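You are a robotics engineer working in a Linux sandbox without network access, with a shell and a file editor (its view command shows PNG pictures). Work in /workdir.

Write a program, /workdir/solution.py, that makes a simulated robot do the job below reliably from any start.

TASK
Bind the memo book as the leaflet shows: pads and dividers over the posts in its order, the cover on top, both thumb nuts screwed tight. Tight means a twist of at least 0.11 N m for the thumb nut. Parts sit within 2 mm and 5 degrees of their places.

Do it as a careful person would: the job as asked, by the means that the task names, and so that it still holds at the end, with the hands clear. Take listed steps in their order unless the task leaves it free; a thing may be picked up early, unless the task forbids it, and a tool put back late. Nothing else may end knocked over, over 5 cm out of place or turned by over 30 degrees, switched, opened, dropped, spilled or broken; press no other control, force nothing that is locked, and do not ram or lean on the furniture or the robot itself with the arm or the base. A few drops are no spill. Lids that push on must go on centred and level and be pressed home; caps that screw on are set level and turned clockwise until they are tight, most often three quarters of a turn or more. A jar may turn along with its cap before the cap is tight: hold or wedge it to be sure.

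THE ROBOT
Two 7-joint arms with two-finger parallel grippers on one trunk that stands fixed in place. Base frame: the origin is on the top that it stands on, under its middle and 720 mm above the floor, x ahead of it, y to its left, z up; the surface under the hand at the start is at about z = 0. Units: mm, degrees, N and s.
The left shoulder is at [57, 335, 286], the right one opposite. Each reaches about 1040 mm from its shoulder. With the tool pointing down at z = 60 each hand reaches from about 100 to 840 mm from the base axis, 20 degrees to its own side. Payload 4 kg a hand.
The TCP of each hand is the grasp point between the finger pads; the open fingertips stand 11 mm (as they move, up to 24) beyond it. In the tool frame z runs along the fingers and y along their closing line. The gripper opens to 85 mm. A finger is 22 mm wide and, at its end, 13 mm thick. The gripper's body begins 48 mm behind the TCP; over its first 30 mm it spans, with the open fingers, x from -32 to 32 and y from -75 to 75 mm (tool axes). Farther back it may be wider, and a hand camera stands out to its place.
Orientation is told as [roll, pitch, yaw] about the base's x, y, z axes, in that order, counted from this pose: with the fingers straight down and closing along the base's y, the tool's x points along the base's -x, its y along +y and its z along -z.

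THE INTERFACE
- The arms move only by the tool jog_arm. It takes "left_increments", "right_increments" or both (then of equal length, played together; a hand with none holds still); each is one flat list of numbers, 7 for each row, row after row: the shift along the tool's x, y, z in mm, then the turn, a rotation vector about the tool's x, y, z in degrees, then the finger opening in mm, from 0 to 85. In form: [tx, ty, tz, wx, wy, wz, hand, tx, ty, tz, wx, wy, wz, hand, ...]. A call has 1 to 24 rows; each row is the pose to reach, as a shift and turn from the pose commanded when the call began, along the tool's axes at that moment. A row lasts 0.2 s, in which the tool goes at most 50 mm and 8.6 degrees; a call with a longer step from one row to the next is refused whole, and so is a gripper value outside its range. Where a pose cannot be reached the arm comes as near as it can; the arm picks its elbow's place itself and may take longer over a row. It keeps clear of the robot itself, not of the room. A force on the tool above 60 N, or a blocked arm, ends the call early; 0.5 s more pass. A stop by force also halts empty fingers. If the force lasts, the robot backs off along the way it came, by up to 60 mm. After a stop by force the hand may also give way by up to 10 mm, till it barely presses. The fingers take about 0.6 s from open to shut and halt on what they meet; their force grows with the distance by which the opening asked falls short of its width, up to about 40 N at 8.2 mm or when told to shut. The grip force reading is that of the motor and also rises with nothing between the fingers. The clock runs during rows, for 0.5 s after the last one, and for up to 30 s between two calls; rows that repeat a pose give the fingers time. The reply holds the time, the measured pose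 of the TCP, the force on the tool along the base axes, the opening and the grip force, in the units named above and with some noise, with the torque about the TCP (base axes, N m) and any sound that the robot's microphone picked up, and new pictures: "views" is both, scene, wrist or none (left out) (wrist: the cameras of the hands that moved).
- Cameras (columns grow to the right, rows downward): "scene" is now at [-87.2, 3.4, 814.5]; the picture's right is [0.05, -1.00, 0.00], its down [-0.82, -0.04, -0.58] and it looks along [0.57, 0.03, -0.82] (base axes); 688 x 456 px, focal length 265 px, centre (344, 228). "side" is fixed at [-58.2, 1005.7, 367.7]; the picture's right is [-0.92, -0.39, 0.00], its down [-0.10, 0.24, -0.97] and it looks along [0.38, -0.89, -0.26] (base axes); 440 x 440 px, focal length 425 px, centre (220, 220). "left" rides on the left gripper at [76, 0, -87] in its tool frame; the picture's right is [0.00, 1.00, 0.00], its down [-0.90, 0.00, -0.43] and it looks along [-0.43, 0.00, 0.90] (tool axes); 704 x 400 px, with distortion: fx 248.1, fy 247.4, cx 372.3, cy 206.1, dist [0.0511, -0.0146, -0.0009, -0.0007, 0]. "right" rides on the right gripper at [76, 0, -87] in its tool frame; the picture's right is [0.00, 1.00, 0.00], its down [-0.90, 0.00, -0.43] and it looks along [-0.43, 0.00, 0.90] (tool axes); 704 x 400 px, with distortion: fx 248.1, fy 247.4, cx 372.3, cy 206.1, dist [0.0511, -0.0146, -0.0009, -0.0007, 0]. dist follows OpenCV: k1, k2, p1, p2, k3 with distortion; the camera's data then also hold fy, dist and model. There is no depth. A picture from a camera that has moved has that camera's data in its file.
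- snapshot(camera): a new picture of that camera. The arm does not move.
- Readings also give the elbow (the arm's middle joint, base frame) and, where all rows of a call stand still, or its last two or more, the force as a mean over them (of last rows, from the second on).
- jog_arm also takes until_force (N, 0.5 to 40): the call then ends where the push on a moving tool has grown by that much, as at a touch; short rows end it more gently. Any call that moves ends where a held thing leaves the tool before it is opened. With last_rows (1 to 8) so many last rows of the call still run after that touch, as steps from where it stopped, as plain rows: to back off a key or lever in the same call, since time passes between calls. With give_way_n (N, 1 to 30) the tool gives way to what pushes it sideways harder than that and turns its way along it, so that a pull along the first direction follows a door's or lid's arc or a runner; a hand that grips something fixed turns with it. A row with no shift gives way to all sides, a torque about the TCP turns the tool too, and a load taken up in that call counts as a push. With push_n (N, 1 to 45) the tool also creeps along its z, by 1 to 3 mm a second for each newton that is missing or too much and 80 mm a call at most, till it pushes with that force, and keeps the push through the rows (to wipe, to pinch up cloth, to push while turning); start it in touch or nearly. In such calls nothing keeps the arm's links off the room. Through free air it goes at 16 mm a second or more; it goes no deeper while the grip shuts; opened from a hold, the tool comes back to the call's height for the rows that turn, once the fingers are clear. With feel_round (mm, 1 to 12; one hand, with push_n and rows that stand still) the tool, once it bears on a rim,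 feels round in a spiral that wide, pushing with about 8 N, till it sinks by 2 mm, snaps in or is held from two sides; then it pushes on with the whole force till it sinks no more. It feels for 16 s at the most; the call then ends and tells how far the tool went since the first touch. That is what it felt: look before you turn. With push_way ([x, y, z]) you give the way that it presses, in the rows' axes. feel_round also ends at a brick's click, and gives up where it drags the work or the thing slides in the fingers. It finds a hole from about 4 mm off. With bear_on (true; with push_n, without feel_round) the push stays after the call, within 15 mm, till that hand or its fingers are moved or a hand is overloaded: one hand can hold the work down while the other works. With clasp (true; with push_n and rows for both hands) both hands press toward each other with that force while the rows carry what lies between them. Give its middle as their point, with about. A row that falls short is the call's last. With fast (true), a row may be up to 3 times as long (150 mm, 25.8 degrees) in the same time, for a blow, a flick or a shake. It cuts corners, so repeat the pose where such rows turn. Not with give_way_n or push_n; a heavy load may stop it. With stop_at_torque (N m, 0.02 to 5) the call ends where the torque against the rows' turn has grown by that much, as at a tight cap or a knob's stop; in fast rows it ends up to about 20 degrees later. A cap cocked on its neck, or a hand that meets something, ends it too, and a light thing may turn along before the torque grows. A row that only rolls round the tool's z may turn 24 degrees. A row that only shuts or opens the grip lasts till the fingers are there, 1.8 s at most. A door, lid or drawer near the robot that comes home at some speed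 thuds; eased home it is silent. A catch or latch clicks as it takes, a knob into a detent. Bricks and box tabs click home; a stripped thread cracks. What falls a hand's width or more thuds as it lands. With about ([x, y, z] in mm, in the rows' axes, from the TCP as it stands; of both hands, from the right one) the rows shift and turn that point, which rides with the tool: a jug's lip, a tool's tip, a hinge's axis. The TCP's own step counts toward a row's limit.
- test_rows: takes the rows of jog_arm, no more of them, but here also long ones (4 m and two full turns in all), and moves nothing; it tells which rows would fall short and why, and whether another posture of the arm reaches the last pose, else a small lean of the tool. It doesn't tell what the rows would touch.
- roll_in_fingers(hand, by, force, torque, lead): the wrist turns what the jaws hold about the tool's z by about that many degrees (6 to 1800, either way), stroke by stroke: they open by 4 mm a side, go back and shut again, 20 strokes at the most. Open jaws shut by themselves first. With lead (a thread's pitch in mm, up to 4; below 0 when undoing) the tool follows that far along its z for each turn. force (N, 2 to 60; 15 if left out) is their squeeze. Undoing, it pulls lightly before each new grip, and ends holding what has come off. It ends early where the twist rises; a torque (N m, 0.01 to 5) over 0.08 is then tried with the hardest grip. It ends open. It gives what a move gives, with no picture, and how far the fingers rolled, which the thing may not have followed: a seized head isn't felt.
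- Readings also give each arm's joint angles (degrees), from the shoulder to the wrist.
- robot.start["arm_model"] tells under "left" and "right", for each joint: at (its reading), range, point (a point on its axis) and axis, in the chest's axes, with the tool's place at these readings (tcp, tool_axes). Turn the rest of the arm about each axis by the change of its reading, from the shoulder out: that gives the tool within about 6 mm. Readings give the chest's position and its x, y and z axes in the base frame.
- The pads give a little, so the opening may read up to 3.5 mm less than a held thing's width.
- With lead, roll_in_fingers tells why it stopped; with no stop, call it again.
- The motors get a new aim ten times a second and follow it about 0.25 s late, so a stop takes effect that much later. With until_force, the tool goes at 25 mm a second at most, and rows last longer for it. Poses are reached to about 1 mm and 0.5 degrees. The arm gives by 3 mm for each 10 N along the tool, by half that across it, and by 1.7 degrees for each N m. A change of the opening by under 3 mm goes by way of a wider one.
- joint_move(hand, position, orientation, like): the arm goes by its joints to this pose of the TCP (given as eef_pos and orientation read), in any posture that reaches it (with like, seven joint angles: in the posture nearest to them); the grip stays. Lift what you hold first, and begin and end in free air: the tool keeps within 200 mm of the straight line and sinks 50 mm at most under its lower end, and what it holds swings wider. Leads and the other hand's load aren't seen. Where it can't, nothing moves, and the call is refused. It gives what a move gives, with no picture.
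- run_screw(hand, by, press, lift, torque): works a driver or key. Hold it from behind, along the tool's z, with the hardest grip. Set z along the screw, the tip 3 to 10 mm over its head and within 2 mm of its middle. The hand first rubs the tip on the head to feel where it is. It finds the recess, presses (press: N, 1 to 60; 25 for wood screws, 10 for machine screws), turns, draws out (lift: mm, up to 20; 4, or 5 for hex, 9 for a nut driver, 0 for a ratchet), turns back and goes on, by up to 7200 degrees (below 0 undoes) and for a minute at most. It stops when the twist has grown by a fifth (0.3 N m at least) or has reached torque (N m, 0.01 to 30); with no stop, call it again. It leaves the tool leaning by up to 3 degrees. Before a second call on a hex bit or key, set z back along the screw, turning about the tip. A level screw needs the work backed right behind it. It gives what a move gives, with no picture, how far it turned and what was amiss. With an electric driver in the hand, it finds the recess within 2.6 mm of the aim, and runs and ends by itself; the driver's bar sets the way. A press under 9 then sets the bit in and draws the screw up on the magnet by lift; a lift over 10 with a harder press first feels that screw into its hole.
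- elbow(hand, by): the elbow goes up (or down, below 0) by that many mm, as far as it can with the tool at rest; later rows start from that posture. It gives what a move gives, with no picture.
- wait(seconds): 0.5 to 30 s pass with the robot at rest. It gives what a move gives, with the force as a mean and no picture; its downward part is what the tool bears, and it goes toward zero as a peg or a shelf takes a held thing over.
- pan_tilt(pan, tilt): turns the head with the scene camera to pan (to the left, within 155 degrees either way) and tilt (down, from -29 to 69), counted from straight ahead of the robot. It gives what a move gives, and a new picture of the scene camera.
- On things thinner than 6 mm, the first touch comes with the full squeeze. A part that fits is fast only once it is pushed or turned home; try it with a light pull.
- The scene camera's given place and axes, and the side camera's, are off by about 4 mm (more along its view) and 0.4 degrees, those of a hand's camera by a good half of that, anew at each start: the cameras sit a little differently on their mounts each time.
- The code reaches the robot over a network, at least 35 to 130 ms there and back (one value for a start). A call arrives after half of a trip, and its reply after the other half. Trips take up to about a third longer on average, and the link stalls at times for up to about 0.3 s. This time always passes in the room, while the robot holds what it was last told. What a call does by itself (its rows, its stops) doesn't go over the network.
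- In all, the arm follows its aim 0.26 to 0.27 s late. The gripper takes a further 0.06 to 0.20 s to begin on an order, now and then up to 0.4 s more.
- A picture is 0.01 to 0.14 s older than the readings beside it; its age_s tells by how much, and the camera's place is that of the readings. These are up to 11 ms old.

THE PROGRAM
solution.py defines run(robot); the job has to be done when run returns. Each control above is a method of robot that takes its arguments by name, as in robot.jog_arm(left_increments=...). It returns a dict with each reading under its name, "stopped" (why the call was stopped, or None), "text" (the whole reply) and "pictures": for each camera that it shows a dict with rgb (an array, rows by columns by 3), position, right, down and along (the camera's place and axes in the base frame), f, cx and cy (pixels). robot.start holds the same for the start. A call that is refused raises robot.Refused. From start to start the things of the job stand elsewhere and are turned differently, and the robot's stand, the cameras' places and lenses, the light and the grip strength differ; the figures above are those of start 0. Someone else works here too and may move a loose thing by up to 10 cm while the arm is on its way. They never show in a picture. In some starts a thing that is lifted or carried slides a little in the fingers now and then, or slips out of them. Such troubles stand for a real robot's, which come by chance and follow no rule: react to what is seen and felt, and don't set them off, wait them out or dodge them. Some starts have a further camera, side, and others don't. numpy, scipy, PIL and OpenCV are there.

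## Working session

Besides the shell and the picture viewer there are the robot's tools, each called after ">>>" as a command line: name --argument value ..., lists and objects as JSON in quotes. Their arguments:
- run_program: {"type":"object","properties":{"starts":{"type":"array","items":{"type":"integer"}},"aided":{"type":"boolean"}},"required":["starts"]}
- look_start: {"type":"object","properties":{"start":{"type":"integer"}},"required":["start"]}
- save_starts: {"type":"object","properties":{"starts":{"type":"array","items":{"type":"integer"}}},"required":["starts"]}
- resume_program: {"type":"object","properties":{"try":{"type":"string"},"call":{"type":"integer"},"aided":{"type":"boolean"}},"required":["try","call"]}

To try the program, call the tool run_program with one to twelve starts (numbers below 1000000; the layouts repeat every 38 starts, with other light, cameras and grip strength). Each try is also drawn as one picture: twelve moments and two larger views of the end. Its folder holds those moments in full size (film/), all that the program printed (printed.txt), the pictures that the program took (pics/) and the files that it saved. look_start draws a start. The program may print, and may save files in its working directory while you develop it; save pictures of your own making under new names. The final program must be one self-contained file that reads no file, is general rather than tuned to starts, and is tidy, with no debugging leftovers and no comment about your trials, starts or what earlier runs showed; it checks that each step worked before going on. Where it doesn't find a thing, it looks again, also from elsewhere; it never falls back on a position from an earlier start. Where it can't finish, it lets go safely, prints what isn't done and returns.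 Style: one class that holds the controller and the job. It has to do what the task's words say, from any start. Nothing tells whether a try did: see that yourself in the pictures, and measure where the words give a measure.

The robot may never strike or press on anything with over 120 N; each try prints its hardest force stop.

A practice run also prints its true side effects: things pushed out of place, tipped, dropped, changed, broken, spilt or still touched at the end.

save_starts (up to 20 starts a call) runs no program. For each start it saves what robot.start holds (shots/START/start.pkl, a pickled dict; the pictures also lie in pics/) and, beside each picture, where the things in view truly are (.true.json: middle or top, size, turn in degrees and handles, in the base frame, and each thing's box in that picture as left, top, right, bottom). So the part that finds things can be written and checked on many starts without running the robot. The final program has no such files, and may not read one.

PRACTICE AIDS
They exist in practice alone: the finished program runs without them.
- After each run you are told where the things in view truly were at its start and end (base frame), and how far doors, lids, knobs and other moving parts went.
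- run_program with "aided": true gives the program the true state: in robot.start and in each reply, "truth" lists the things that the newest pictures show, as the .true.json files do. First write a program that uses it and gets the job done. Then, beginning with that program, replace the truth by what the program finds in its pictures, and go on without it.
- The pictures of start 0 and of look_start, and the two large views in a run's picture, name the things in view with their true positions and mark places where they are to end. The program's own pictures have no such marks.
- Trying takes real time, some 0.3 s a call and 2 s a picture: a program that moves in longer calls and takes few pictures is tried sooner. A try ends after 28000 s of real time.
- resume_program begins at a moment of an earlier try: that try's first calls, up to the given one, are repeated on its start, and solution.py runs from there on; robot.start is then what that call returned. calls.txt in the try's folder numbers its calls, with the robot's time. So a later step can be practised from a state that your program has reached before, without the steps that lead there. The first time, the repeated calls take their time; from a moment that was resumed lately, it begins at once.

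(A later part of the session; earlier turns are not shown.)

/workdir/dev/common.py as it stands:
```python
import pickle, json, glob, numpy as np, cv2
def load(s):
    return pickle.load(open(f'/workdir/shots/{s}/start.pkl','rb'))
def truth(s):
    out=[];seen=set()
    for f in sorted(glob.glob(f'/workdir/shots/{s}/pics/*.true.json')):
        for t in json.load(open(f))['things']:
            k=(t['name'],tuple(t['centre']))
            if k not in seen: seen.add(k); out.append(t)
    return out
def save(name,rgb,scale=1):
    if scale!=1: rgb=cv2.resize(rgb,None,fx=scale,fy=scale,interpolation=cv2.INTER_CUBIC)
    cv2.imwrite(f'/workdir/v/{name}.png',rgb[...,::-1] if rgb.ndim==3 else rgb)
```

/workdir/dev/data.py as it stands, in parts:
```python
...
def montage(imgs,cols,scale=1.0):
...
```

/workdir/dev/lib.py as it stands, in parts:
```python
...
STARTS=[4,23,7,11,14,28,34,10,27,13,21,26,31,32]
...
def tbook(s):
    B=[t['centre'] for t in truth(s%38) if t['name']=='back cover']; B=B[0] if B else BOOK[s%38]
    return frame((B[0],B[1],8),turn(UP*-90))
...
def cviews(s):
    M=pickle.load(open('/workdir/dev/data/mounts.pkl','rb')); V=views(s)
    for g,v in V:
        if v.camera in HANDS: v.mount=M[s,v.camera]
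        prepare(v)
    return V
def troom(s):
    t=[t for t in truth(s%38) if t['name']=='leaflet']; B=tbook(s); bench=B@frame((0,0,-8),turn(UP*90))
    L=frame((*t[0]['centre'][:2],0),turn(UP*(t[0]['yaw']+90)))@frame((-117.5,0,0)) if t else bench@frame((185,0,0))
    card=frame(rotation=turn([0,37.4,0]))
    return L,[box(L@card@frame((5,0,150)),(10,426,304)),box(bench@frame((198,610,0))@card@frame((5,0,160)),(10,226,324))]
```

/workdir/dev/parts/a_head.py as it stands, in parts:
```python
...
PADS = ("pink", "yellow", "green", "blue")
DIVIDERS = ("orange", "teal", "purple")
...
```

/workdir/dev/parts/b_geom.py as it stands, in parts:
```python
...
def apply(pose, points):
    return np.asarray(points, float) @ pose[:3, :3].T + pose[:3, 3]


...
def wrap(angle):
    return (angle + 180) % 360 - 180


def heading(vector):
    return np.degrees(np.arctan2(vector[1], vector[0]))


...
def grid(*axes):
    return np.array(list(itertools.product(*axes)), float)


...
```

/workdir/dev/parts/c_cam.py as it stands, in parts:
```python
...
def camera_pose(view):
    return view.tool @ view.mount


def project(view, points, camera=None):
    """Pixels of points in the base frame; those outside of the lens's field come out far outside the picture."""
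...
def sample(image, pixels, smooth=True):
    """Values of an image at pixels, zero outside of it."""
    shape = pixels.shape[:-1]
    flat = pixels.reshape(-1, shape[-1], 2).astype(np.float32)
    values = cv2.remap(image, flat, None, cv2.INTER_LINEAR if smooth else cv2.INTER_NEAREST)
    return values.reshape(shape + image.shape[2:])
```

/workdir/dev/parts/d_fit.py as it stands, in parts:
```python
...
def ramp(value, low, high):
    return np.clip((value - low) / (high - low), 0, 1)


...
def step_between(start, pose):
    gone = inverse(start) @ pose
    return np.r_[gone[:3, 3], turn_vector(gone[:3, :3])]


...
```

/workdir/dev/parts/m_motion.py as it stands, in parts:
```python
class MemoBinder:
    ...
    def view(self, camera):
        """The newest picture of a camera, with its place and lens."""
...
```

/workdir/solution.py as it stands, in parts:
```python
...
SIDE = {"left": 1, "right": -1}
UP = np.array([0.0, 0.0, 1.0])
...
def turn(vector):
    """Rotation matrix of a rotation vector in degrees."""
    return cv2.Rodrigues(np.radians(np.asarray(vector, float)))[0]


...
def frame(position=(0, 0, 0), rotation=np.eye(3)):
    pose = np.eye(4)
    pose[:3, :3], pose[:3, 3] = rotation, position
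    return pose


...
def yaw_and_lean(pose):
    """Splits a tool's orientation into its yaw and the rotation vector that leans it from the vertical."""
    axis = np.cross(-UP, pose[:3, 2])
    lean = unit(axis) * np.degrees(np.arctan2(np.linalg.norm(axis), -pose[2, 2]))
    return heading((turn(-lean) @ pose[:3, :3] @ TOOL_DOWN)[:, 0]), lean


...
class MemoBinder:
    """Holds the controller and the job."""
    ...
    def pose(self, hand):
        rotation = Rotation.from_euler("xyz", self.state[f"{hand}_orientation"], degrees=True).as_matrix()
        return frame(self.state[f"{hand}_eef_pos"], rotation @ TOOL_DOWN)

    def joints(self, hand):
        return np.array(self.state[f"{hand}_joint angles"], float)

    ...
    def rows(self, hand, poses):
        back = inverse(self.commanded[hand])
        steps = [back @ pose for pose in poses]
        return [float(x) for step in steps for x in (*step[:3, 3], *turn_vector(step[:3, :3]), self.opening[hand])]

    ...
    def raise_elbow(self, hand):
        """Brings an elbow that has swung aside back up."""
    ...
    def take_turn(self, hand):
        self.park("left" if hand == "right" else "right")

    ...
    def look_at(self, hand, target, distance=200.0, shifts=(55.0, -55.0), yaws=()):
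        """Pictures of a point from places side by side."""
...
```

```bash
cd /workdir; cat dev/parts/m_motion.py; cat dev/lib.py; cat dev/collect.py
```

```text
class MemoBinder:
    """Holds the controller and the job."""

    def __init__(self, robot):
        self.robot = robot
        self.state = robot.start
        self.arms = {hand: self.read_arm_model(hand) for hand in HANDS}
        self.commanded = {hand: self.pose(hand) for hand in HANDS}
        self.opening = dict.fromkeys(HANDS, 85.0)
        self.mounts = {hand: self.stated_mount(hand) for hand in HANDS}
        self.book = None
        self.leaflet = None

    # ---------------------------------------------------------------------------------------------------- readings

    def pose(self, hand):
        rotation = Rotation.from_euler("xyz", self.state[f"{hand}_orientation"], degrees=True).as_matrix()
        return frame(self.state[f"{hand}_eef_pos"], rotation @ TOOL_DOWN)

    def joints(self, hand):
        return np.array(self.state[f"{hand}_joint angles"], float)

    def width(self, hand):
        return self.state[f"{hand}_gripper_width"]

    def force(self, hand):
        return np.array(self.state.get(f"{hand}_mean force", self.state[f"{hand}_ft_force"]), float)

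    def read_arm_model(self, hand):
        told = self.state["arm_model"][hand]
        points = np.array(told["point"], float)
        chest = frame(self.state["chest position"], np.array(self.state["chest axes"], float).T)
        tool = frame(told["tcp"], Rotation.from_matrix(np.array(told["tool_axes"], float).T).as_matrix())
        return SimpleNamespace(points=points, axes=unit(np.array(told["axis"], float)), at=np.array(told["at"], float),
                               limits=np.array(told["range"], float), chest=chest, tool=tool,
                               shoulder=apply(chest, [*points[0, :2], points[1, 2]]),
                               upper_arm=np.linalg.norm(points[3] - points[1]),
                               forearm=np.linalg.norm(points[5] - points[3]),
                               hand_length=np.linalg.norm(tool[:3, 3] - points[5]))

    @staticmethod
    def stated_camera(picture):
        axes = np.array([picture["right"], picture["down"], picture["along"]], float).T
        return frame(picture["position"], Rotation.from_matrix(axes).as_matrix())

    def stated_mount(self, hand):
        return inverse(self.pose(hand)) @ self.stated_camera(self.state["pictures"][hand])

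    def view(self, camera):
        """The newest picture of a camera, with its place and lens."""
        if camera not in self.state["pictures"]:
            self.call("snapshot", camera=camera)
        picture = self.state["pictures"][camera]
        lens = np.array([[picture["f"], 0, picture["cx"]], [0, picture.get("fy", picture["f"]), picture["cy"]], [0, 0, 1]])
        view = SimpleNamespace(rgb=np.ascontiguousarray(picture["rgb"], np.uint8), lens=lens, camera=camera,
                               dist=np.array(picture.get("dist", np.zeros(5)), float),
                               tool=self.stated_camera(picture), mount=np.eye(4), opening=None)
        if camera in HANDS:
            view.tool, view.mount, view.opening = self.pose(camera), self.mounts[camera], self.width(camera)
        return view

    # ------------------------------------------------------------------------------------------------------ moving

    def call(self, control, **arguments):
        reply = getattr(self.robot, control)(**arguments)
        self.state = reply if "left_eef_pos" in reply else {**self.state, "pictures": reply["pictures"]}
        return reply

    def rows(self, hand, poses):
        back = inverse(self.commanded[hand])
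        steps = [back @ pose for pose in poses]
        return [float(x) for step in steps for x in (*step[:3, 3], *turn_vector(step[:3, :3]), self.opening[hand])]

    def jog(self, hand, poses, opening=None, hold=0, look=False, **options):
        """Moves a hand through poses and tells whether it got to the last one."""
        if opening is not None:
            self.opening[hand] = float(np.clip(opening, 0, 85))
        poses = list(poses) + [poses[-1]] * hold
        for first in range(0, len(poses), 21):
            part = poses[first:first + 21]
            pictures = {"views": "wrist"} if look and first + 21 >= len(poses) else {}
            reply = self.call("jog_arm", **{f"{hand}_increments": self.rows(hand, part)}, **pictures, **options)
            short = bool(reply["stopped"]) or "out of reach" in reply["text"]
            self.commanded[hand] = self.pose(hand) if short or "push_n" in options else part[-1]
            if short:
                return False
        return True

    def move(self, hand, target, step=45.0, **options):
        return self.jog(hand, line(self.commanded[hand], target, step), **options)

    def set_opening(self, hand, opening, **options):
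        return self.jog(hand, [self.commanded[hand]], opening=opening, hold=1, **options)

    def raise_elbow(self, hand):
        """Brings an elbow that has swung aside back up."""
        upright = upright_posture(self.arms[hand], self.pose(hand))
        if upright is None or joint_room(self.arms[hand], upright) < 3:
            return
        elbows = [arm_state(self.arms[hand], joints)[1][3] for joints in (self.joints(hand), upright)]
        if np.linalg.norm(elbows[1] - elbows[0]) > 70 and abs(upright[6] - self.joints(hand)[6]) < 150:
            self.call("elbow", hand=hand, by=float(max(elbows[1][2] - elbows[0][2], 5) + 5))
            self.commanded[hand] = self.pose(hand)

    # ------------------------------------------------------------------------------------------- planning the ways

    def room(self):
        """Boxes for what stands tall: the walls, both cards, the robot's feet and its camera mast."""
        bench = self.book @ frame((0, 0, -BOOK_FACE), turn(UP * 90))
        card = frame(rotation=turn([0, 37.4, 0]))
        leaflet, span = (bench @ frame((150, 0, 0)), 510) if self.leaflet is None else (self.leaflet, 426)
        return [box(bench @ frame((540, 0, 400)), (200, 3000, 1600)),
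                box(bench @ frame((0, -720, 400)), (3000, 200, 1600)),
                box(leaflet @ card @ frame((100, 0, 150)), (204, span, 304)),
                box(bench @ frame((198, 610, 0)) @ card @ frame((100, 0, 160)), (204, 226, 324)),
                box(bench @ frame((10, 570, 15)), (154, 104, 30)),
                box(frame((0, 0, 25)), (86, 86, 50)), box(frame((0, 0, 85)), (144, 60, 60)),
                box(frame((-45, 0, 450), turn([0, -8, 0])), (44, 44, 720)),
                *[box(frame((*arm.shoulder[:2], 160)), (90, 90, 320)) for arm in self.arms.values()]]

    def clearance(self, spheres, solids):
        return min((box_distance(spheres[:, :3], solid) - spheres[:, 3]).min() for solid in solids)

    def rehearse(self, hand, joints, poses, opening, load=None):
        """Joint angles at the end of a way, or None if a limit or the room is in the way."""
        arm, body = self.arms[hand], hand_spheres(opening)
        body = body if load is None else np.vstack([body, load])
        room = self.room()
        swept = np.vstack([np.c_[apply(pose, body[:, :3]), body[:, 3]] for pose in poses])
        at_start = self.clearance(swept[:len(body)], room)
        if self.clearance(swept, room) < min(4.0, at_start - 1):
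            return None
        least, links = min(2.5, joint_room(arm, joints) - 0.3), []
        for pose in poses:
            joints = follow(arm, joints, pose)
            if joint_room(arm, joints) < least or joints[3] < 14:
                return None
            places = arm_state(arm, joints)[1]
            links += [(*places[3], 62), (*(places[3] + places[5]) / 2, 55), (*(places[3] + places[1]) / 2, 60)]
        return joints if self.clearance(np.array(links), room[:4] + room[7:8]) > 5 else None

    def crossing(self, hand, start, goal, spin, via):
        """A way between two poses that turns the tool by spin and bends round the arm's own shoulder."""
        arm = self.arms[hand]
        (yaw, lean), goal_lean = yaw_and_lean(start), yaw_and_lean(goal)[1]
        corners = np.array([start[:3, 3], *via, goal[:3, 3]])
        along = np.r_[0, np.cumsum(np.linalg.norm(np.diff(corners, axis=0), axis=1) + 1e-6)]
        count = int(np.ceil(max(along[-1] / 44, np.hypot(spin, np.linalg.norm(goal_lean - lean)) / 7.8, 1)))
        nearest = min(230, *[np.linalg.norm((corner - arm.shoulder)[:2]) - 1 for corner in corners[[0, -1]]])
        poses = [start]
        for u in np.arange(1, count) / count:
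            place = [np.interp(u * along[-1], along, corners[:, axis]) for axis in range(3)]
            pose = frame(place, turn(lean + (goal_lean - lean) * u) @ turn(UP * (yaw + spin * u)) @ TOOL_DOWN)
            outward = unit((pose[:3, 3] - arm.shoulder) * [1, 1, 0])
            while (np.linalg.norm(apply(pose, [0, 0, -arm.hand_length]) - arm.shoulder) < 262
                   or np.linalg.norm((pose[:3, 3] - arm.shoulder)[:2]) < nearest):
                pose = shifted(pose, outward * 4)
            poses += line(poses[-1], pose, 48, 8.4)
        return poses[1:] + line(poses[-1], goal, 48, 8.4)

    def ways(self, hand, joints, start, goal, height, opening, load=None):
        """Yields rehearsed ways that rise to a height, cross and come down, each with its last joint angles."""
        short = wrap(yaw_and_lean(goal)[0] - yaw_and_lean(start)[0])
        sweep = heading(goal[:3, 3] - self.arms[hand].shoulder) - heading(start[:3, 3] - self.arms[hand].shoulder)
        spins = [spin for spin in (short, short - 360 * np.sign(short))
                 if abs(joints[6] + self.arms[hand].axes[6, 2] * (spin - sweep) * 0.75) < 185]
        for rise, detour in itertools.product((0, 70, 160), (False, True)):
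            first, last = (shifted(pose, UP * max(0, height + rise - pose[2, 3])) for pose in (start, goal))
            via = [(self.book[0, 3] - 20, *pose[1:3, 3]) for pose in (first, last)] if detour else []
            for spin in spins:
                poses = (line(start, first) if first[2, 3] > start[2, 3] else []) \
                    + self.crossing(hand, first, last, spin, via) + (line(last, goal) if last[2, 3] > goal[2, 3] else [])
                reached = self.rehearse(hand, joints, [start] + poses, opening, load)
                if reached is not None:
                    yield poses, reached

    def robot_agrees(self, hand, poses):
        """Asks the robot whether it can follow a way; it knows its own body best."""
        picked = [poses[i] for i in np.unique(np.linspace(0, len(poses) - 1, 24).round().astype(int))]
        try:
            return "would fall short" not in self.robot.test_rows(**{f"{hand}_increments": self.rows(hand, picked)})["text"]
        except self.robot.Refused:
            return True

    def travel(self, hand, goal, height=105.0, load=None, opening=None, **options):
        """Goes to a pose through free air."""
        self.commanded[hand] = self.pose(hand)
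        widest = max(self.width(hand), opening or 0)
        ways = self.ways(hand, self.joints(hand), self.commanded[hand], goal, height, widest, load)
        for poses, _ in itertools.islice(ways, 5):
            if self.robot_agrees(hand, poses):
                return self.jog(hand, poses, opening=opening, **options)
        return False

    def reachable(self, hand, pose, opening=85.0, margin=6.0):
        """The upright posture for a pose, if that keeps clear of the limits and the room."""
        body = hand_spheres(opening)
        if self.clearance(np.c_[apply(pose, body[:, :3]), body[:, 3]], self.room()) < margin:
            return None
        joints = upright_posture(self.arms[hand], pose)
        if joints is None or joint_room(self.arms[hand], joints) < 3 or abs(joints[6]) > 167:
            return None
        return joints

    def park(self, hand):
        """Takes a hand out of the other one's way, to its own side."""
        shoulder = self.arms[hand].shoulder
        y = SIDE[hand] * max(300.0, SIDE[hand] * self.book[1, 3] + 380)
        x = shoulder[0] + max(130.0, np.sqrt(max(0.0, 320 ** 2 - (y - shoulder[1]) ** 2)))
        if np.linalg.norm(self.pose(hand)[:3, 3] - [x, y, 260]) < 30:
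            return
        outward = heading([x - shoulder[0], y - shoulder[1]])
        held = wrap(yaw_and_lean(self.pose(hand))[0] - heading(self.pose(hand)[:3, 3] - shoulder) - 180)
        for swing in (np.clip(held, -120, 120), 0):
            if self.travel(hand, tool_pose((x, y, 260), outward + 180 + swing), height=130):
                return

    def take_turn(self, hand):
        self.park("left" if hand == "right" else "right")

    def viewpoints(self, hand, target, distance, shifts, yaws=()):
        """Sets of tool poses from which the hand's camera sees a point, the handiest first."""
        now = yaw_and_lean(self.pose(hand))[0]
        ranked = sorted([(abs(wrap(yaw - now)) / 4 + (0 if index < len(yaws) else 50) + extra + more, yaw, pitch, far)
                         for index, yaw in enumerate([*yaws, *(now + np.arange(0, 360, 30))])
                         for pitch, extra in ((0, 0), (15, 55), (-18, 60)) for far, more in ((1, 0), (1.3, 70))])
        for _, yaw, pitch, far in ranked:
            aim = self.mounts[hand][:3, 3] + distance * far * (turn([0, -19, 0]) @ UP)
            poses = [tool_pose(target, yaw, pitch) @ frame(-aim + [0, shift * far, 0]) for shift in shifts]
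            if all(self.reachable(hand, pose) is not None for pose in poses):
                yield poses

    def look_at(self, hand, target, distance=200.0, shifts=(55.0, -55.0), yaws=()):
        """Pictures of a point from places side by side."""
        self.take_turn(hand)
        for poses in itertools.islice(self.viewpoints(hand, target, distance, shifts, yaws), 6):
            views = []
            for pose in poses:
                if not self.travel(hand, pose, opening=85, hold=1, look=True):
                    break
                views.append(self.view(hand))
            if len(views) == len(poses):
                return views
        return []
import glob,sys
sys.path.insert(0,'/workdir/dev')
from common import *; from data import *
for f in sorted(glob.glob('/workdir/dev/parts/[a-l]_*.py')): exec(compile(open(f).read(),f,'exec'))
ORDER=['pink','orange','yellow','teal','green','purple','blue','cover']
STARTS=[4,23,7,11,14,28,34,10,27,13,21,26,31,32]
def true_sheets(s):
    T=truth(s%38); out={}
    pads=iter(PADS); divs=iter(DIVIDERS)
    L=[t for t in T if t['name'] in('punched note pad','tab divider','front cover')]
    return L
def tp(s):
    return dict(zip(ORDER,true_sheets(s)))
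def tpose(t,tilt=(0,0)):
    P=frame(t['centre'],turn(UP*t['yaw'])@turn([*tilt,0]))
    return P@frame((-6.5,0,0)) if t['name']=='tab divider' else P
def draw(im,view,outline,pose,col=(0,0,255),sc=1):
    for p in project(view,apply(pose,outline[:,:3])): cv2.circle(im,(int(round((p[0]*sc+(sc-1)/2)*16)),int(round((p[1]*sc+(sc-1)/2)*16))),12,col,-1,cv2.LINE_AA,4)
BOOK={13:(290,-420),14:(290,-320),17:(290,-320),18:(290,180),25:(290,-420)}
def tbook(s):
    B=[t['centre'] for t in truth(s%38) if t['name']=='back cover']; B=B[0] if B else BOOK[s%38]
    return frame((B[0],B[1],8),turn(UP*-90))
def start_views(s):
    d=load(s); out=[]
    for cam,p in d['pictures'].items():
        if cam=='side': continue
        lens=np.array([[p["f"],0,p["cx"]],[0,p.get("fy",p["f"]),p["cy"]],[0,0,1]])
        C=frame(p['position'],Rotation.from_matrix(np.array([p['right'],p['down'],p['along']]).T).as_matrix())
        v=SimpleNamespace(rgb=np.ascontiguousarray(p['rgb']),lens=lens,camera=cam,dist=np.array(p.get('dist',np.zeros(5)),float),tool=C,mount=np.eye(4),opening=None)
        if cam in HANDS:
            v.tool=frame(d[cam+'_eef_pos'],Rotation.from_euler('xyz',d[cam+'_orientation'],degrees=True).as_matrix()@TOOL_DOWN); v.mount=inverse(v.tool)@C; v.opening=85
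        out.append(prepare(v))
    return out
def cviews(s):
    M=pickle.load(open('/workdir/dev/data/mounts.pkl','rb')); V=views(s)
    for g,v in V:
        if v.camera in HANDS: v.mount=M[s,v.camera]
        prepare(v)
    return V
def troom(s):
    t=[t for t in truth(s%38) if t['name']=='leaflet']; B=tbook(s); bench=B@frame((0,0,-8),turn(UP*90))
    L=frame((*t[0]['centre'][:2],0),turn(UP*(t[0]['yaw']+90)))@frame((-117.5,0,0)) if t else bench@frame((185,0,0))
    card=frame(rotation=turn([0,37.4,0]))
    return L,[box(L@card@frame((5,0,150)),(10,426,304)),box(bench@frame((198,610,0))@card@frame((5,0,160)),(10,226,324))]

import os,sys,pickle,time,re
sys.path.insert(0,'/workdir/dev')
from common import truth
def run(robot):
    s=int(re.search(r'start(\d+)',os.getcwd()).group(1)); T=truth(s%38)
    b=MemoBinder(robot); out=[]; t0=time.time()
    for h in HANDS+('scene',): out.append(('start',b.view(h)))
    B=[t['centre'] for t in T if t['name']=='back cover']
    B=B[0] if B else {13:(290,-420),14:(290,-320),17:(290,-320),18:(290,180),25:(290,-420)}[s%38]
    b.book=frame((B[0],B[1],8),turn(UP*-90))
    try:
        for h in ('right','left'):
            b.take_turn(h); b.raise_elbow(h); sg=SIDE[h]
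            for tgt,yaw in (((B[0]+150,B[1]+sg*300,0),0),((B[0]-110,B[1]+sg*300,0),180),((B[0]-40,B[1]+sg*30,0),180-90*sg)):
                V=b.look_at(h,np.array(tgt,float),360,(0,),[yaw]); out+=[('survey',v) for v in V]
                if not V: print('no view',h,tgt)
            for yaw in (90,180,270):
                V=b.look_at(h,np.array([B[0],B[1],15.]),190,(0,),[yaw]); out+=[('book',v) for v in V]
            b.raise_elbow(h)
            if (B[1]>0)==(h=='left'):
                g=tool_pose((B[0]+295,B[1],120),0,-35)@frame(-(b.mounts[h][:3,3]+330*(turn([0,-10,0])@UP)))
                if b.travel(h,g,hold=1,look=True): out.append(('leaflet',b.view(h)))
                else: print('no leaflet view')
            for t in T:
                if t['name'] in('punched note pad','tab divider','front cover','thumb nut') and (t['centre'][1]>B[1])==(h=='left'):
                    nut=t['name']=='thumb nut'
                    V=b.look_at(h,np.array(t['centre']),170 if nut else 200,(45,-45) if nut else (55,-55),[] if nut else [t['yaw'],t['yaw']+180]); out+=[(t,v) for v in V]
                    if not V: print('no view',h,t)
                    b.raise_elbow(h)
            if h=='right':
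                b.park(h); b.call('pan_tilt',pan=float(heading([700,B[1]])),tilt=48); out.append(('scene',b.view('scene')))
        b.park('left'); out.append(('scene',b.view('scene')))
    finally:
        for _,v in out: v.rgb=cv2.imencode('.png',v.rgb)[1]
        pickle.dump(out,open(f'/workdir/dev/data/{s}.pkl','wb'))
    print('done',len(out),'sim',b.state['t'],'real',time.time()-t0,'cpu',time.process_time())
```

```bash
cd /workdir; ls runs; ls runs/*start32* runs/*start10*; grep -n "test_rows" runs/*_start10/calls.txt | head -5 | cut -c1-600; echo; head -12 runs/*_start10/calls.txt | cut -c1-300
```

```text
003_start0
004_start4
005_start4
006_start4
007_start23
007_start4
008_start10
008_start11
008_start13
008_start14
008_start21
008_start26
008_start27
008_start28
008_start31
008_start32
008_start34
008_start7
runs/008_start10:
calls.txt
film
film.png
pics
printed.txt
solution.py

runs/008_start32:
calls.txt
film
film.png
pics
printed.txt
solution.py
1:1 0.2 s test_rows
2:2 0.4 s test_rows
3:3 0.6 s test_rows
4:4 0.8 s test_rows
5:5 1.0 s test_rows

1 0.2 s test_rows
2 0.4 s test_rows
3 0.6 s test_rows
4 0.8 s test_rows
5 1.0 s test_rows
6 1.1 s test_rows
7 1.3 s test_rows
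8 1.5 s test_rows
9 1.6 s test_rows
10 1.8 s test_rows
11 2.0 s test_rows
12 2.2 s test_rows
```

```bash
cd /workdir; cat dev/common.py dev/data.py; cat dev/t5.py; cat dev/t8.py; cat dev/xbase.py | head -80
```

```text
import pickle, json, glob, numpy as np, cv2
def load(s):
    return pickle.load(open(f'/workdir/shots/{s}/start.pkl','rb'))
def truth(s):
    out=[];seen=set()
    for f in sorted(glob.glob(f'/workdir/shots/{s}/pics/*.true.json')):
        for t in json.load(open(f))['things']:
            k=(t['name'],tuple(t['centre']))
            if k not in seen: seen.add(k); out.append(t)
    return out
def save(name,rgb,scale=1):
    if scale!=1: rgb=cv2.resize(rgb,None,fx=scale,fy=scale,interpolation=cv2.INTER_CUBIC)
    cv2.imwrite(f'/workdir/v/{name}.png',rgb[...,::-1] if rgb.ndim==3 else rgb)
import pickle, cv2, numpy as np, sys
from types import SimpleNamespace
def views(s):
    out=pickle.load(open(f'/workdir/dev/data/{s}.pkl','rb'))
    for _,v in out: v.rgb=cv2.imdecode(v.rgb,1)
    return out
def montage(imgs,cols,scale=1.0):
    h=max(i.shape[0] for i in imgs); w=max(i.shape[1] for i in imgs)
    rows=(len(imgs)+cols-1)//cols
    M=np.zeros((rows*h,cols*w,3),np.uint8)
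    for k,i in enumerate(imgs):
        if i.ndim==2: i=np.dstack([i]*3)
        M[k//cols*h:k//cols*h+i.shape[0],k%cols*w:k%cols*w+i.shape[1]]=i
    return cv2.resize(M,None,fx=scale,fy=scale,interpolation=cv2.INTER_AREA) if scale!=1 else M
from lib import *
for s in STARTS:
    V=views(s)
    for h in HANDS:
        W=[prepare(v) for g,v in V if g=='book' and v.camera==h]
        m0=W[0].mount; O=post_outline(0)
        P,m,sc=calibrate_on_book(W,tbook(s)@step_pose([6,-7,0,0,0,3]))
        each=[step_between(P,fit_outline([v],O,P,(3,3,0,0,0,2),(2.5,2.5)))[[0,1,5]] for v in W]
        print(s,h[0],step_between(tbook(s),P)[[0,1,5]].round(1),step_between(m0,m).round(1),round(sc,2),np.abs(each).max(0).round(1))
        M=pickle.load(open('data/mounts.pkl','rb')) if glob.glob('data/mounts.pkl') else {}
        M[s,h]=m; pickle.dump(M,open('data/mounts.pkl','wb'))
from lib import *
import time
def report(S,T):
    msg=[]
    for n in ORDER:
        if n not in S: msg.append(n+' MISSING'); continue
        f=S[n]; e=f.pose[:3,3]-tpose(T[n])[:3,3]; ye=wrap(heading(f.pose[:,0])-T[n]['yaw']); te=tilt_of(f.pose[:,2])-T[n]['tilt']
        bad=np.linalg.norm(e[:2])>5 or abs(e[2])>10 or abs(ye)>4 or abs(te)>8
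        msg.append(f'{f.score:.2f}'+(f' {n} BAD{e.round(0)} {ye:.0f} {te:.0f} open{f.open_share:.1f}' if bad else ''))
    return ' | '.join(msg)
def skipper(B): return lambda p:(box_distance(p*[1,1,0],box(shifted(B,-UP*8),(128,66,10)))<0)|(np.abs(p[...,1]-B[1,3])>515)|(p[...,0]<B[0,3]-350)|(p[...,0]>B[0,3]+440)
if __name__=='__main__':
  for s in [int(a) for a in sys.argv[1:]] or STARTS:
    V=cviews(s); B=tbook(s); L,cover=troom(s); skip=skipper(B)
    W=[v for g,v in V if g in('survey','book')]; t0=time.time()
    F=find_sheets(W,ORDER,[],B[:3,3],480,cover,skip); S=name_sheets(F,ORDER)
    print(s,len(F),f'{time.time()-t0:.1f}s',report(S,tp(s)))
    cov=cover+[sheet_box(x) for x in S.values()]; t0=time.time(); m=[]
    for nm,size,c,r,k in (('page rest',REST_SIZE,B[:3,3],480,3),('nut board',NUT_BOARD_SIZE,B[:3,3]+[110,0,0],130,2)):
        for sc,P in find_slabs(W,size,90*(nm[0]=='n'),c,r,k,cov):
            ts=[t for t in truth(s) if t['name']==nm] or [dict(centre=B[:3,3]+[110,0,0],yaw=-90)]
            t=min(ts,key=lambda t:np.linalg.norm(P[:3,3]-t['centre']))
            m.append(f"{nm[0]}{sc:.2f}{(P[:2,3]-t['centre'][:2]).round().astype(int)}{wrap(2*(heading(P[:,0])-t['yaw']+90*(nm[0]=='p')))/2:.0f}")
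    for n in find_nuts(W,B[:3,3],480,cov,skip):
        t=min([t for t in truth(s) if t['name']=='thumb nut'],key=lambda t:np.linalg.norm(n.pose[:3,3]-t['centre']))
        m.append(f"N{n.score:.2f}/{n.fill:.2f}{'' if n.upright else 'L'}{(n.pose[:2,3]-t['centre'][:2]).round().astype(int)}")
    print('    ',f'{time.time()-t0:.1f}s',' '.join(m))
import numpy as np, pickle, os, sys, time
from scipy.spatial.transform import Rotation as Rot
R0=np.diag([-1.,1,-1])
def rpy(r,p,y): return Rot.from_euler('xyz',[r,p,y],degrees=True).as_matrix()@R0
class X:
    def __init__(s,robot):
        s.r=robot; s.last=robot.start; s.log=[]; s.grip={h:min(85,robot.start[h+'_gripper_width']) for h in('left','right')}
        s.cmd={h:s.pose(h) for h in('left','right')}
    def pose(s,h): return np.array(s.last[h+'_eef_pos']),rpy(*s.last[h+'_orientation'])
    def do(s,name,tag='',quiet=False,**k):
        r=getattr(s.r,name)(**k)
        if 'left_eef_pos' in r: s.last=r
        s.log.append((name,tag,k,r))
        h=k.get('hand') or ('left' if 'left_increments' in k else 'right' if 'right_increments' in k else s.h)
        s.h=h
        if name in('joint_move','roll_in_fingers') : s.cmd[h]=s.pose(h)
        if not quiet:
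            if h+'_eef_pos' in r:
                extra={a:b for a,b in r.items() if a not in s.r.start and a!='truth' and 'allow' not in a and 'mean' not in a and 'stopped' not in a}
                print(name[:5],tag,r['t'],r[h+'_eef_pos'],r[h+'_orientation'],'F',r[h+'_ft_force'],'T',r[h+'_ft_torque'],'w',r[h+'_gripper_width'],r[h+'_gripper_force'],'q',[round(a) for a in r[h+'_joint angles']],(r['stopped'] or '')[:60],extra or '')
            else: print(name,tag,r['text'])
        return r
    def go(s,h,p,R=None,grip=None,step=40,astep=7,hold=1,tag='',**k):
        p0,Ra=s.cmd[h]
        if R is None: R=Ra
        if p is None: p=p0
        p=np.array(p,float)
        if grip is not None: s.grip[h]=grip
        d=Ra.T@(p-p0); w=Rot.from_matrix(Ra.T@R).as_rotvec(degrees=True)
        n=int(max(1,np.ceil(np.linalg.norm(d)/step),np.ceil(np.linalg.norm(w)/astep)))
        if n+hold>24:
            pm=(p0+p)/2; Rm=Ra@Rot.from_rotvec(w/2,degrees=True).as_matrix()
            s.go(h,pm,Rm,grip,step,astep,0,tag+'~',quiet=True)
            return s.go(h,p,R,grip,step,astep,hold,tag,**k)
        rows=[]
        for i in list(range(1,n+1))+[n]*hold: rows+=[*(d*i/n),*(w*i/n),s.grip[h]]
        r=s.do('jog_arm',tag,**{h+'_increments':[float(x) for x in rows]},**k)
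        s.cmd[h]=(p,R)
        if r['stopped'] or 'push_n' in k or np.linalg.norm(s.pose(h)[0]-p)>8: s.cmd[h]=s.pose(h)
        return r
    def dump(s,name='log.pkl'): pickle.dump(s.log,open(name,'wb'))
```

```bash
cd /workdir; cat > dev/diag.py <<'EOF'

import os,sys,pickle,time,re
sys.path.insert(0,'/workdir/dev')
from common import truth
def run(robot):
    s=int(re.search(r'start(\d+)',os.getcwd()).group(1)); T=truth(s%38)
    b=MemoBinder(robot); n=[0]
    B=[t['centre'] for t in T if t['name']=='back cover']; B=B[0]
    b.book=frame((B[0],B[1],8),turn(UP*-90))
    def agrees(hand,poses):
        picked = [poses[i] for i in np.unique(np.linspace(0, len(poses) - 1, 24).round().astype(int))]
        r=robot.test_rows(**{f"{hand}_increments": b.rows(hand, picked)})
        ok="would fall short" not in r['text']
        if not ok and n[0]<3:
            n[0]+=1; print(hand,'from',b.pose(hand)[:3,3].round(),round(yaw_and_lean(b.pose(hand))[0]),b.joints(hand).round(),'to',poses[-1][:3,3].round(),round(yaw_and_lean(poses[-1])[0]),len(picked),'other',b.pose('left' if hand=='right' else 'right')[:3,3].round(),r['text'][:420],[k for k in r if k not in('text',)])
        return ok
    b.robot_agrees=agrees
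    for h in ('right',):
        b.take_turn(h); b.raise_elbow(h); sg=SIDE[h]
        if s==32:
          for yaw in (90,180,270):
            V=b.look_at(h,np.array([B[0],B[1],15.]),190,(0,),[yaw]); print(yaw,b.pose(h)[:3,3].round(),round(yaw_and_lean(b.pose(h))[0]),b.joints(h).round())
EOF
cat dev/parts/[a-m]_*.py dev/diag.py > solution.py
```

```text
(no output)
```

>>> run_program --starts '[10,32]'

```text
start 10: the program ran to its end; ended at 2 s after 10 calls; force stops 0; side effects: none; picture: runs/009_start10/film.png
truly, at the start (base frame, mm): punched note pad middle [397.0, 349.0, 20.0], turned -15.0 degrees; tab divider middle [277.0, 319.0, 19.0], turned -96.0 degrees; punched note pad middle [155.0, -82.0, 4.0], turned -10.0 degrees; tab divider middle [345.0, -365.0, 19.0], turned -108.0 degrees; punched note pad middle [195.0, 405.0, 18.0], turned -84.0 degrees; tab divider middle [180.0, -310.0, 19.0], turned -108.0 degrees; punched note pad middle [383.0, -423.0, 23.0], turned -22.0 degrees; front cover middle [525.0, 306.0, 5.0], turned 32.0 degrees; thumb nut middle [154.0, -7.0, 8.0], turned 39.0 degrees; thumb nut middle [377.0, 86.0, 8.0], turned 104.0 degrees; page rest middle [321.0, 321.0, 9.0], turned -96.0 degrees; nut board middle [400.0, -20.0, 8.0], turned -90.0 degrees; leaflet middle [600.0, 10.0, 118.0], turned -92.0 degrees; bead pattern card middle [584.0, 590.0, 128.0], turned -90.0 degrees; back cover middle [290.0, -20.0, 31.0], turned -90.0 degrees; pen end knob middle [300.0, 525.0, 19.0], turned -90.0 degrees
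truly, at the end (base frame, mm): punched note pad middle [397.0, 349.0, 20.0], turned -15.0 degrees; tab divider middle [277.0, 319.0, 19.0], turned -96.0 degrees; punched note pad middle [155.0, -82.0, 4.0], turned -10.0 degrees; tab divider middle [345.0, -365.0, 19.0], turned -108.0 degrees; punched note pad middle [195.0, 405.0, 18.0], turned -84.0 degrees; tab divider middle [180.0, -310.0, 19.0], turned -108.0 degrees; punched note pad middle [383.0, -423.0, 23.0], turned -22.0 degrees; front cover middle [525.0, 306.0, 5.0], turned 32.0 degrees; thumb nut middle [154.0, -7.0, 8.0], turned 39.0 degrees; thumb nut middle [377.0, 86.0, 8.0], turned 104.0 degrees; page rest middle [321.0, 321.0, 9.0], turned -96.0 degrees; nut board middle [400.0, -20.0, 8.0], turned -90.0 degrees; leaflet middle [600.0, 10.0, 118.0], turned -92.0 degrees; bead pattern card middle [584.0, 590.0, 128.0], turned -90.0 degrees; back cover middle [290.0, -20.0, 31.0], turned -90.0 degrees; pen end knob middle [300.0, 525.0, 19.0], turned -90.0 degrees
left from [480. 337. 248.] 0 [-47.  45. -85.  94.  45.  84. 137.] to [379. 360. 260.] -55 24 other [ 436. -145.  286.] left hand would fall short: row 15, 16, 17, 18, 19, 20, 21, 22 (row 15: joint 6, 7 at its end (1 is at the shoulder); short by 1.0 mm and 100.0 degrees; another posture of the arm reaches the last pose) ['stopped', 'left hand would fall short', 'pictures']
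left from [480. 337. 248.] 0 [-47.  45. -85.  94.  45.  84. 137.] to [379. 360. 260.] -55 24 other [ 436. -145.  286.] left hand would fall short: row 15, 16, 17, 18, 19, 20, 21, 22 (row 15: joint 6, 7 at its end (1 is at the shoulder); short by 2.0 mm and 72.0 degrees; another posture of the arm reaches the last pose) ['stopped', 'left hand would fall short', 'pictures']
left from [480. 337. 248.] 0 [-47.  45. -85.  94.  45.  84. 137.] to [379. 360. 260.] -55 24 other [ 436. -145.  286.] left hand would fall short: row 15, 16, 17, 18, 19, 20, 21, 22 (row 15: joint 6, 7 at its end (1 is at the shoulder); short by 1.0 mm and 100.0 degrees; another posture of the arm reaches the last pose) ['stopped', 'left hand would fall short', 'pictures']

start 32: the program ran to its end; ended at 9 s after 16 calls; force stops 0; side effects: none; picture: runs/009_start32/film.png
truly, at the start (base frame, mm): punched note pad middle [357.0, 367.0, 16.0], turned -65.0 degrees; tab divider middle [278.0, 457.0, 19.0], turned -98.0 degrees; punched note pad middle [-3.0, -179.0, 13.0], turned 171.0 degrees; tab divider middle [261.0, -177.0, 19.0], turned -97.0 degrees; punched note pad middle [401.0, 547.0, 15.0], turned -117.0 degrees; tab divider middle [90.0, -155.0, 19.0], turned -97.0 degrees; punched note pad middle [175.0, -37.0, 4.0], turned -144.0 degrees; front cover middle [539.0, 485.0, 11.0], turned 6.0 degrees; thumb nut middle [37.0, 116.0, 8.0], turned 118.0 degrees; thumb nut middle [149.0, 72.0, 8.0], turned 9.0 degrees; leaflet middle [534.0, 71.0, 118.0], turned -92.0 degrees; page rest middle [322.0, 458.0, 9.0], turned -98.0 degrees; bead pattern card middle [533.0, 740.0, 128.0], turned -90.0 degrees; nut board middle [350.0, 130.0, 8.0], turned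 -90.0 degrees; back cover middle [240.0, 130.0, 31.0], turned -90.0 degrees; pen end knob middle [250.0, 675.0, 19.0], turned -90.0 degrees
truly, at the end (base frame, mm): punched note pad middle [357.0, 367.0, 16.0], turned -65.0 degrees; tab divider middle [278.0, 457.0, 19.0], turned -98.0 degrees; punched note pad middle [-3.0, -179.0, 13.0], turned 171.0 degrees; tab divider middle [261.0, -177.0, 19.0], turned -97.0 degrees; punched note pad middle [401.0, 547.0, 15.0], turned -117.0 degrees; tab divider middle [90.0, -155.0, 19.0], turned -97.0 degrees; punched note pad middle [175.0, -37.0, 4.0], turned -144.0 degrees; front cover middle [539.0, 485.0, 11.0], turned 6.0 degrees; thumb nut middle [37.0, 116.0, 8.0], turned 118.0 degrees; thumb nut middle [149.0, 72.0, 8.0], turned 9.0 degrees; back cover middle [240.0, 130.0, 31.0], turned -90.0 degrees; nut board middle [350.0, 130.0, 8.0], turned -90.0 degrees; page rest middle [322.0, 458.0, 9.0], turned -98.0 degrees; leaflet middle [534.0, 71.0, 118.0], turned -92.0 degrees; page rest middle [219.0, -165.0, 9.0], turned -97.0 degrees; pen end knob middle [250.0, 675.0, 19.0], turned -90.0 degrees
right from [376.  18. 268.] 0 [ 47.  24.  -1.  83.   0.  73. 132.] to [240. 144. 108.] 90 24 other [324. 510. 260.] right hand would fall short: row 17, 18, 19, 20, 21 (row 17: joint 6, 7 at its end (1 is at the shoulder); short by 4.0 mm and 37.0 degrees; another posture of the arm reaches the last pose) ['stopped', 'right hand would fall short', 'pictures']
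right from [376.  18. 268.] 0 [ 47.  24.  -1.  83.   0.  73. 132.] to [240. 144. 108.] 90 24 other [324. 510. 260.] right hand would fall short: row 16, 17, 18, 19, 20 (row 16: joint 6, 7 at its end (1 is at the shoulder); short by 3.0 mm and 45.0 degrees; another posture of the arm reaches the last pose) ['stopped', 'right hand would fall short', 'pictures']
right from [376.  18. 268.] 0 [ 47.  24.  -1.  83.   0.  73. 132.] to [240. 144. 108.] 90 24 other [324. 510. 260.] right hand would fall short: row 15, 16, 17, 18, 19 (row 15: joint 6, 7 at its end (1 is at the shoulder); short by 3.0 mm and 47.0 degrees; another posture of the arm reaches the last pose) ['stopped', 'right hand would fall short', 'pictures']
90 [252. 131. 107.] 0 [ 65.  38.  -3.  92.   2.  50. 111.]
180 [255. 130. 109.] 0 [ 65.  38.  -3.  92.   2.  50. 111.]
270 [241. 115. 108.] -90 [ 81.  37.  21.  97. -17.  50.  37.]
```

```bash
cd /workdir/dev; cat > t11.py <<'EOF'
from lib import *
ims=[]
def flat(v,L,sc=1.0):
    card=L@frame(rotation=turn([0,37.4,0]))
    ys,zs=np.meshgrid(np.arange(230,-230,-1/sc),np.arange(315,-15,-1/sc))
    P=apply(card,np.dstack([0*ys,ys,zs]))
    return sample(v.rgb,project(v,P))
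for s in [7,11,14,28,10,27]:
    V=cviews(s); L,_=troom(s)
    v=[v for g,v in V if g=='leaflet'][0]
    ims.append(flat(v,L,1.1))
save('lf',montage(ims,3))
EOF
python t11.py
```

```text
(no output)
```

View /workdir/v/lf.png

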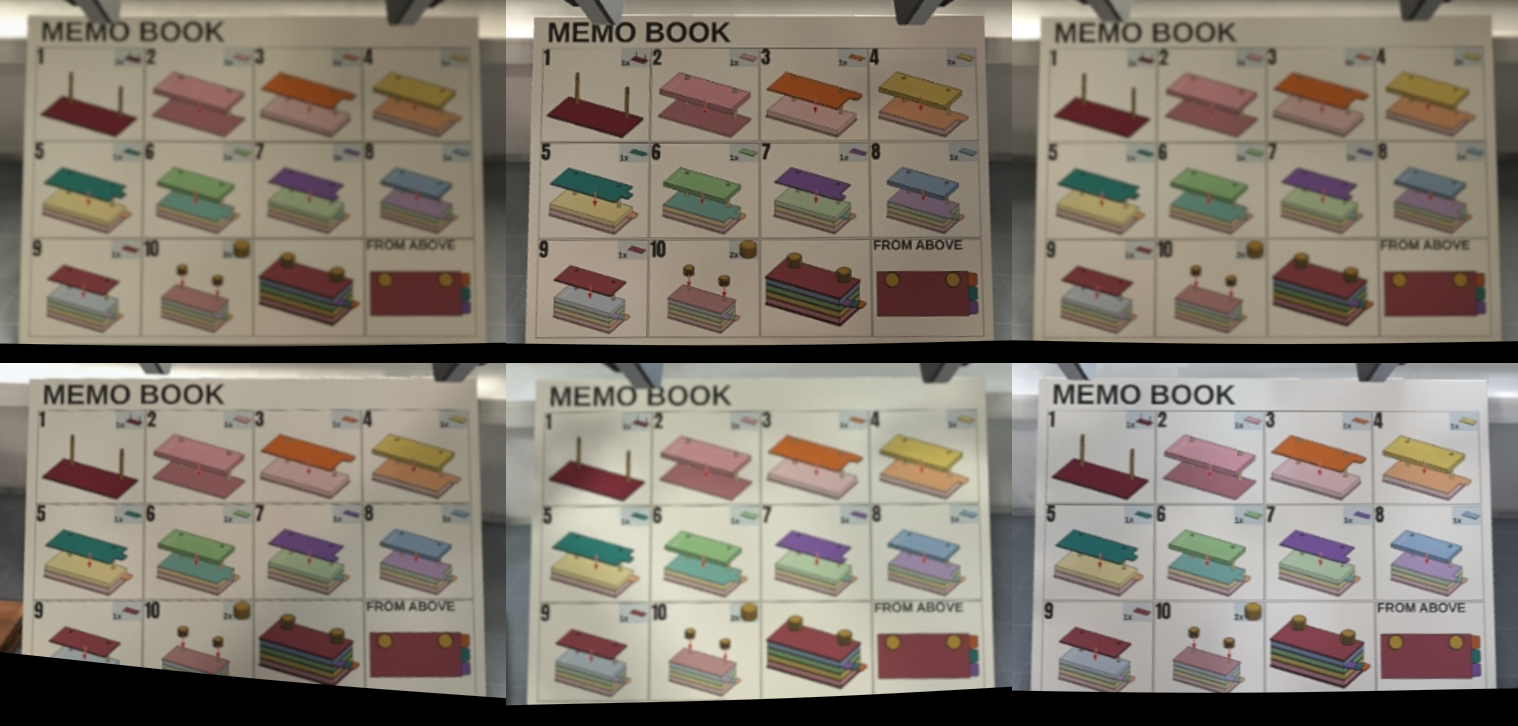

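```bash
cd /workdir/dev; cat > parts/f_leaflet.py <<'EOF'


# ---------------------------------------------------------------------------------------------- reading the leaflet
# The leaflet's frame lies in the middle of its lower edge. It shows one step in each cell of a 4 x 3 grid, with the
# part that is added drawn above the others; steps 2 to 8 add the pads and dividers.

CARD_LEAN = frame(rotation=turn([0, 40, 0]))
PAGES = PADS + DIVIDERS


def leaflet_points(cells, spots):
    """Points on the leaflet, for spots in cells that are told from a cell's upper left corner in shares of its size."""
    corners = np.array([divmod(cell, 4)[::-1] for cell in cells])
    across, down = np.moveaxis(corners[:, None] + np.asarray(spots), -1, 0)
    return apply(CARD_LEAN, np.stack([0 * across, 202 - 101 * across, 270 - 87.5 * down], -1))


def darkness(view, size):
    """How much darker the picture is than its surroundings, in its darkest colour."""
    paper = cv2.morphologyEx(view.image, cv2.MORPH_CLOSE, np.ones((size, size), np.uint8))
    return (1 - (view.image + 5) / (paper + 5)).max(-1).astype(np.float32)


def find_leaflet(view, bench):
    """The leaflet's pose behind the book, from its grid of drawings, and how clearly that grid shows."""
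    scale = view.lens[0, 0] / np.linalg.norm(camera_pose(view)[:3, 3] - apply(bench, [275, 0, 115]))
    ink, lines = np.minimum(darkness(view, int(70 * scale) | 1) / 0.3, 1), darkness(view, max(int(8 * scale), 5) | 1)
    drawn = leaflet_points(range(12), grid((0.38, 0.5, 0.62), (0.42, 0.68)))
    blank = leaflet_points(range(12), [(0.42, 0.17), (0.55, 0.12), (0.08, 0.5), (0.93, 0.4), (0.1, 0.92), (0.3, 0.94)])
    ruled = leaflet_points(range(12), [(u, 0) for u in (0.3, 0.45, 0.6)] + [(0, u) for u in (0.45, 0.65, 0.85)]
                           + [(u, 1) for u in (0.2, 0.5, 0.8)] + [(1, u) for u in (0.35, 0.55, 0.85)])

    def poses_of(steps):
        return np.array([bench @ frame((x, y, 0), turn(UP * yaw)) for x, y, yaw in steps])

    def mean_at(image, poses, points, unseen):
        pixels = project(view, np.einsum("nij,kj->nki", poses[:, :3, :3], points.reshape(-1, 3)) + poses[:, None, :3, 3])
        return np.where(sample(view.free, pixels, False) > 0, sample(image, pixels), unseen).mean(1)

    def clearness(poses):
        return mean_at(ink, poses, drawn, 0.3) - mean_at(ink, poses, blank, 0.3)

    steps = grid(np.arange(120, 250, 6), np.arange(-120, 121, 6), np.arange(-12, 13, 4))
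    best = steps[clearness(poses_of(steps)).argmax()]
    poses = poses_of(best + grid(np.arange(-9, 10, 1.5), np.arange(-7.5, 8, 1.5), np.arange(-3, 3.1, 0.5)))
    pose = poses[(clearness(poses) + 4 * mean_at(lines, poses, ruled, 0)).argmax()]
    return SimpleNamespace(pose=pose, score=clearness(pose[None])[0])


def read_steps(view, leaflet):
    """For steps 2 to 8, how well the added part's colour suits each page; a row of zeros where it is not seen."""
    part = leaflet_points(range(1, 8), [(0.5 + u, 0.42 + 0.28 * u + v) for u in np.linspace(-0.14, 0.14, 5) for v in (-0.03, 0, 0.03)])
    blank = leaflet_points(range(1, 8), [(0.35, 0.13), (0.5, 0.15), (0.62, 0.18), (0.08, 0.92), (0.25, 0.93)])
    pixels = [project(view, apply(leaflet, points)) for points in (part, blank)]
    tint = np.median(sample(view.tint, pixels[0]), axis=1) - np.median(sample(view.tint, pixels[1]), axis=1)
    seen = np.all([(sample(view.free, where, False) > 0).mean(1) > 0.7 for where in pixels], axis=0)
    hues, spreads = np.array([PRINTED_HUES[name] for name in PAGES]).T
    return (seen * ramp(np.linalg.norm(tint, axis=1), 0.06, 0.14))[:, None] \
        * np.exp(-(wrap(heading(tint.T)[:, None] - hues) / spreads) ** 2 / 2), tint
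EOF
cat >> parts/a_head.py <<'EOF'
PRINTED_HUES = {"pink": (-31, 12), "yellow": (21, 7), "green": (66, 18), "blue": (180, 14), "orange": (0, 7),
                "teal": (147, 12), "purple": (-105, 15)}
EOF
cat > t12.py <<'EOF'
from lib import *
import time
np.set_printoptions(linewidth=200,suppress=True)
def show(s,g,v):
    bench=tbook(s)@frame((0,0,-8),turn(UP*90)); L,_=troom(s); t0=time.time()
    f=find_leaflet(v,bench); m,t=read_steps(v,f.pose)
    print(s,g,f'{f.score:.2f}',step_between(L,f.pose)[[0,1,5]].round(0),heading(t.T).round().astype(int),np.linalg.norm(t,axis=1).round(2),f'{time.time()-t0:.1f}')
for s in STARTS:
    V=cviews(s)
    for g,v in [x for x in V if x[0]=='leaflet']+[x for x in V if x[0]=='scene'][-1:]: show(s,g[0],v)
EOF
python t12.py
```

```text
4 s 0.63 [  0. -18.  -0.] [ -46    0   21  147   83 -116 -177] [0.21 0.76 0.45 0.45 0.19 0.35 0.23] 0.4
23 s 0.60 [ 8. 28.  0.] [ -50    0   21  150   87 -122 -179] [0.21 0.8  0.42 0.55 0.2  0.29 0.23] 0.5
7 l 0.80 [ 3.  0. -0.] [ -47    1   22  150   84 -121 -178] [0.23 0.88 0.49 0.68 0.23 0.4  0.27] 0.5
7 s 0.62 [ 6. 22.  0.] [ -48    1   22  149   89 -122 -178] [0.21 0.81 0.44 0.52 0.18 0.29 0.23] 0.5
11 l 0.76 [ 3. -2. -0.] [ -49    2   22  152   89 -122 -178] [0.23 0.86 0.49 0.66 0.22 0.41 0.27] 0.5
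11 s 0.76 [-3.  2.  0.] [ -48    2   23  150   88 -120 -178] [0.22 0.84 0.49 0.61 0.2  0.38 0.26] 0.5
14 l 0.81 [ 2. -2.  0.] [ -46    2   21  150   86 -121 -178] [0.23 0.88 0.49 0.68 0.23 0.4  0.26] 0.5
14 s 0.75 [-4.  2. -0.] [ -46    0   20  150   86 -121 -177] [0.22 0.79 0.44 0.54 0.2  0.34 0.23] 0.5
28 l 0.76 [ 3. -0. -0.] [ -47    2   23  150   81 -120 -178] [0.22 0.87 0.5  0.68 0.23 0.4  0.26] 0.5
28 s 0.63 [ 5. 27.  0.] [ -50    0   22  148   90 -123 -176] [0.21 0.79 0.44 0.46 0.19 0.25 0.2 ] 0.5
34 s 0.67 [18. -8. -1.] [ -49    1   22  150   89 -121 -178] [0.21 0.83 0.48 0.57 0.2  0.36 0.26] 0.4
10 l 0.77 [ 2. -1.  0.] [ -48    2   23  150   86 -120 -180] [0.21 0.85 0.49 0.68 0.21 0.4  0.26] 0.4
10 s 0.77 [12. 13.  0.] [ -45   -2   21  149   86 -124 -178] [0.19 0.69 0.41 0.48 0.19 0.29 0.21] 0.4
27 l 0.79 [ 4.  0. -1.] [ -49    1   23  151   87 -121 -179] [0.2  0.83 0.47 0.67 0.21 0.4  0.24] 0.4
27 s 0.54 [ 0. 16.  0.] [ -47   -1   20  148   93 -132 -178] [0.21 0.7  0.41 0.48 0.19 0.24 0.21] 0.4
13 s 0.69 [26. -4. -1.] [ -48    1   22  151   87 -121 -179] [0.22 0.84 0.49 0.64 0.22 0.38 0.26] 0.5
21 l 0.76 [ 0.  1. -1.] [ -48    2   24  151   84 -120  180] [0.21 0.88 0.49 0.69 0.21 0.39 0.26] 0.5
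21 s 0.76 [ 6. -6. -0.] [ -48    1   21  151   87 -120 -178] [0.22 0.84 0.49 0.57 0.21 0.37 0.24] 0.5
26 l 0.76 [ 2. -0. -0.] [ -48    1   23  151   89 -120 -178] [0.23 0.88 0.48 0.7  0.23 0.4  0.27] 0.5
26 s 0.73 [ 1.  7. -0.] [ -49    1   22  151   89 -121 -177] [0.21 0.82 0.48 0.65 0.21 0.38 0.25] 0.5
31 l 0.77 [ 2. -0. -1.] [ -50    2   23  151   87 -121 -180] [0.21 0.85 0.5  0.67 0.21 0.4  0.25] 0.4
31 s 0.76 [-1. 19.  0.] [ -49    0   22  150   89 -122 -178] [0.21 0.81 0.46 0.62 0.2  0.37 0.23] 0.4
32 s 0.78 [10. 21. -0.] [ -45   -3   21  148   87 -122 -179] [0.18 0.58 0.36 0.42 0.17 0.28 0.2 ] 0.3
```

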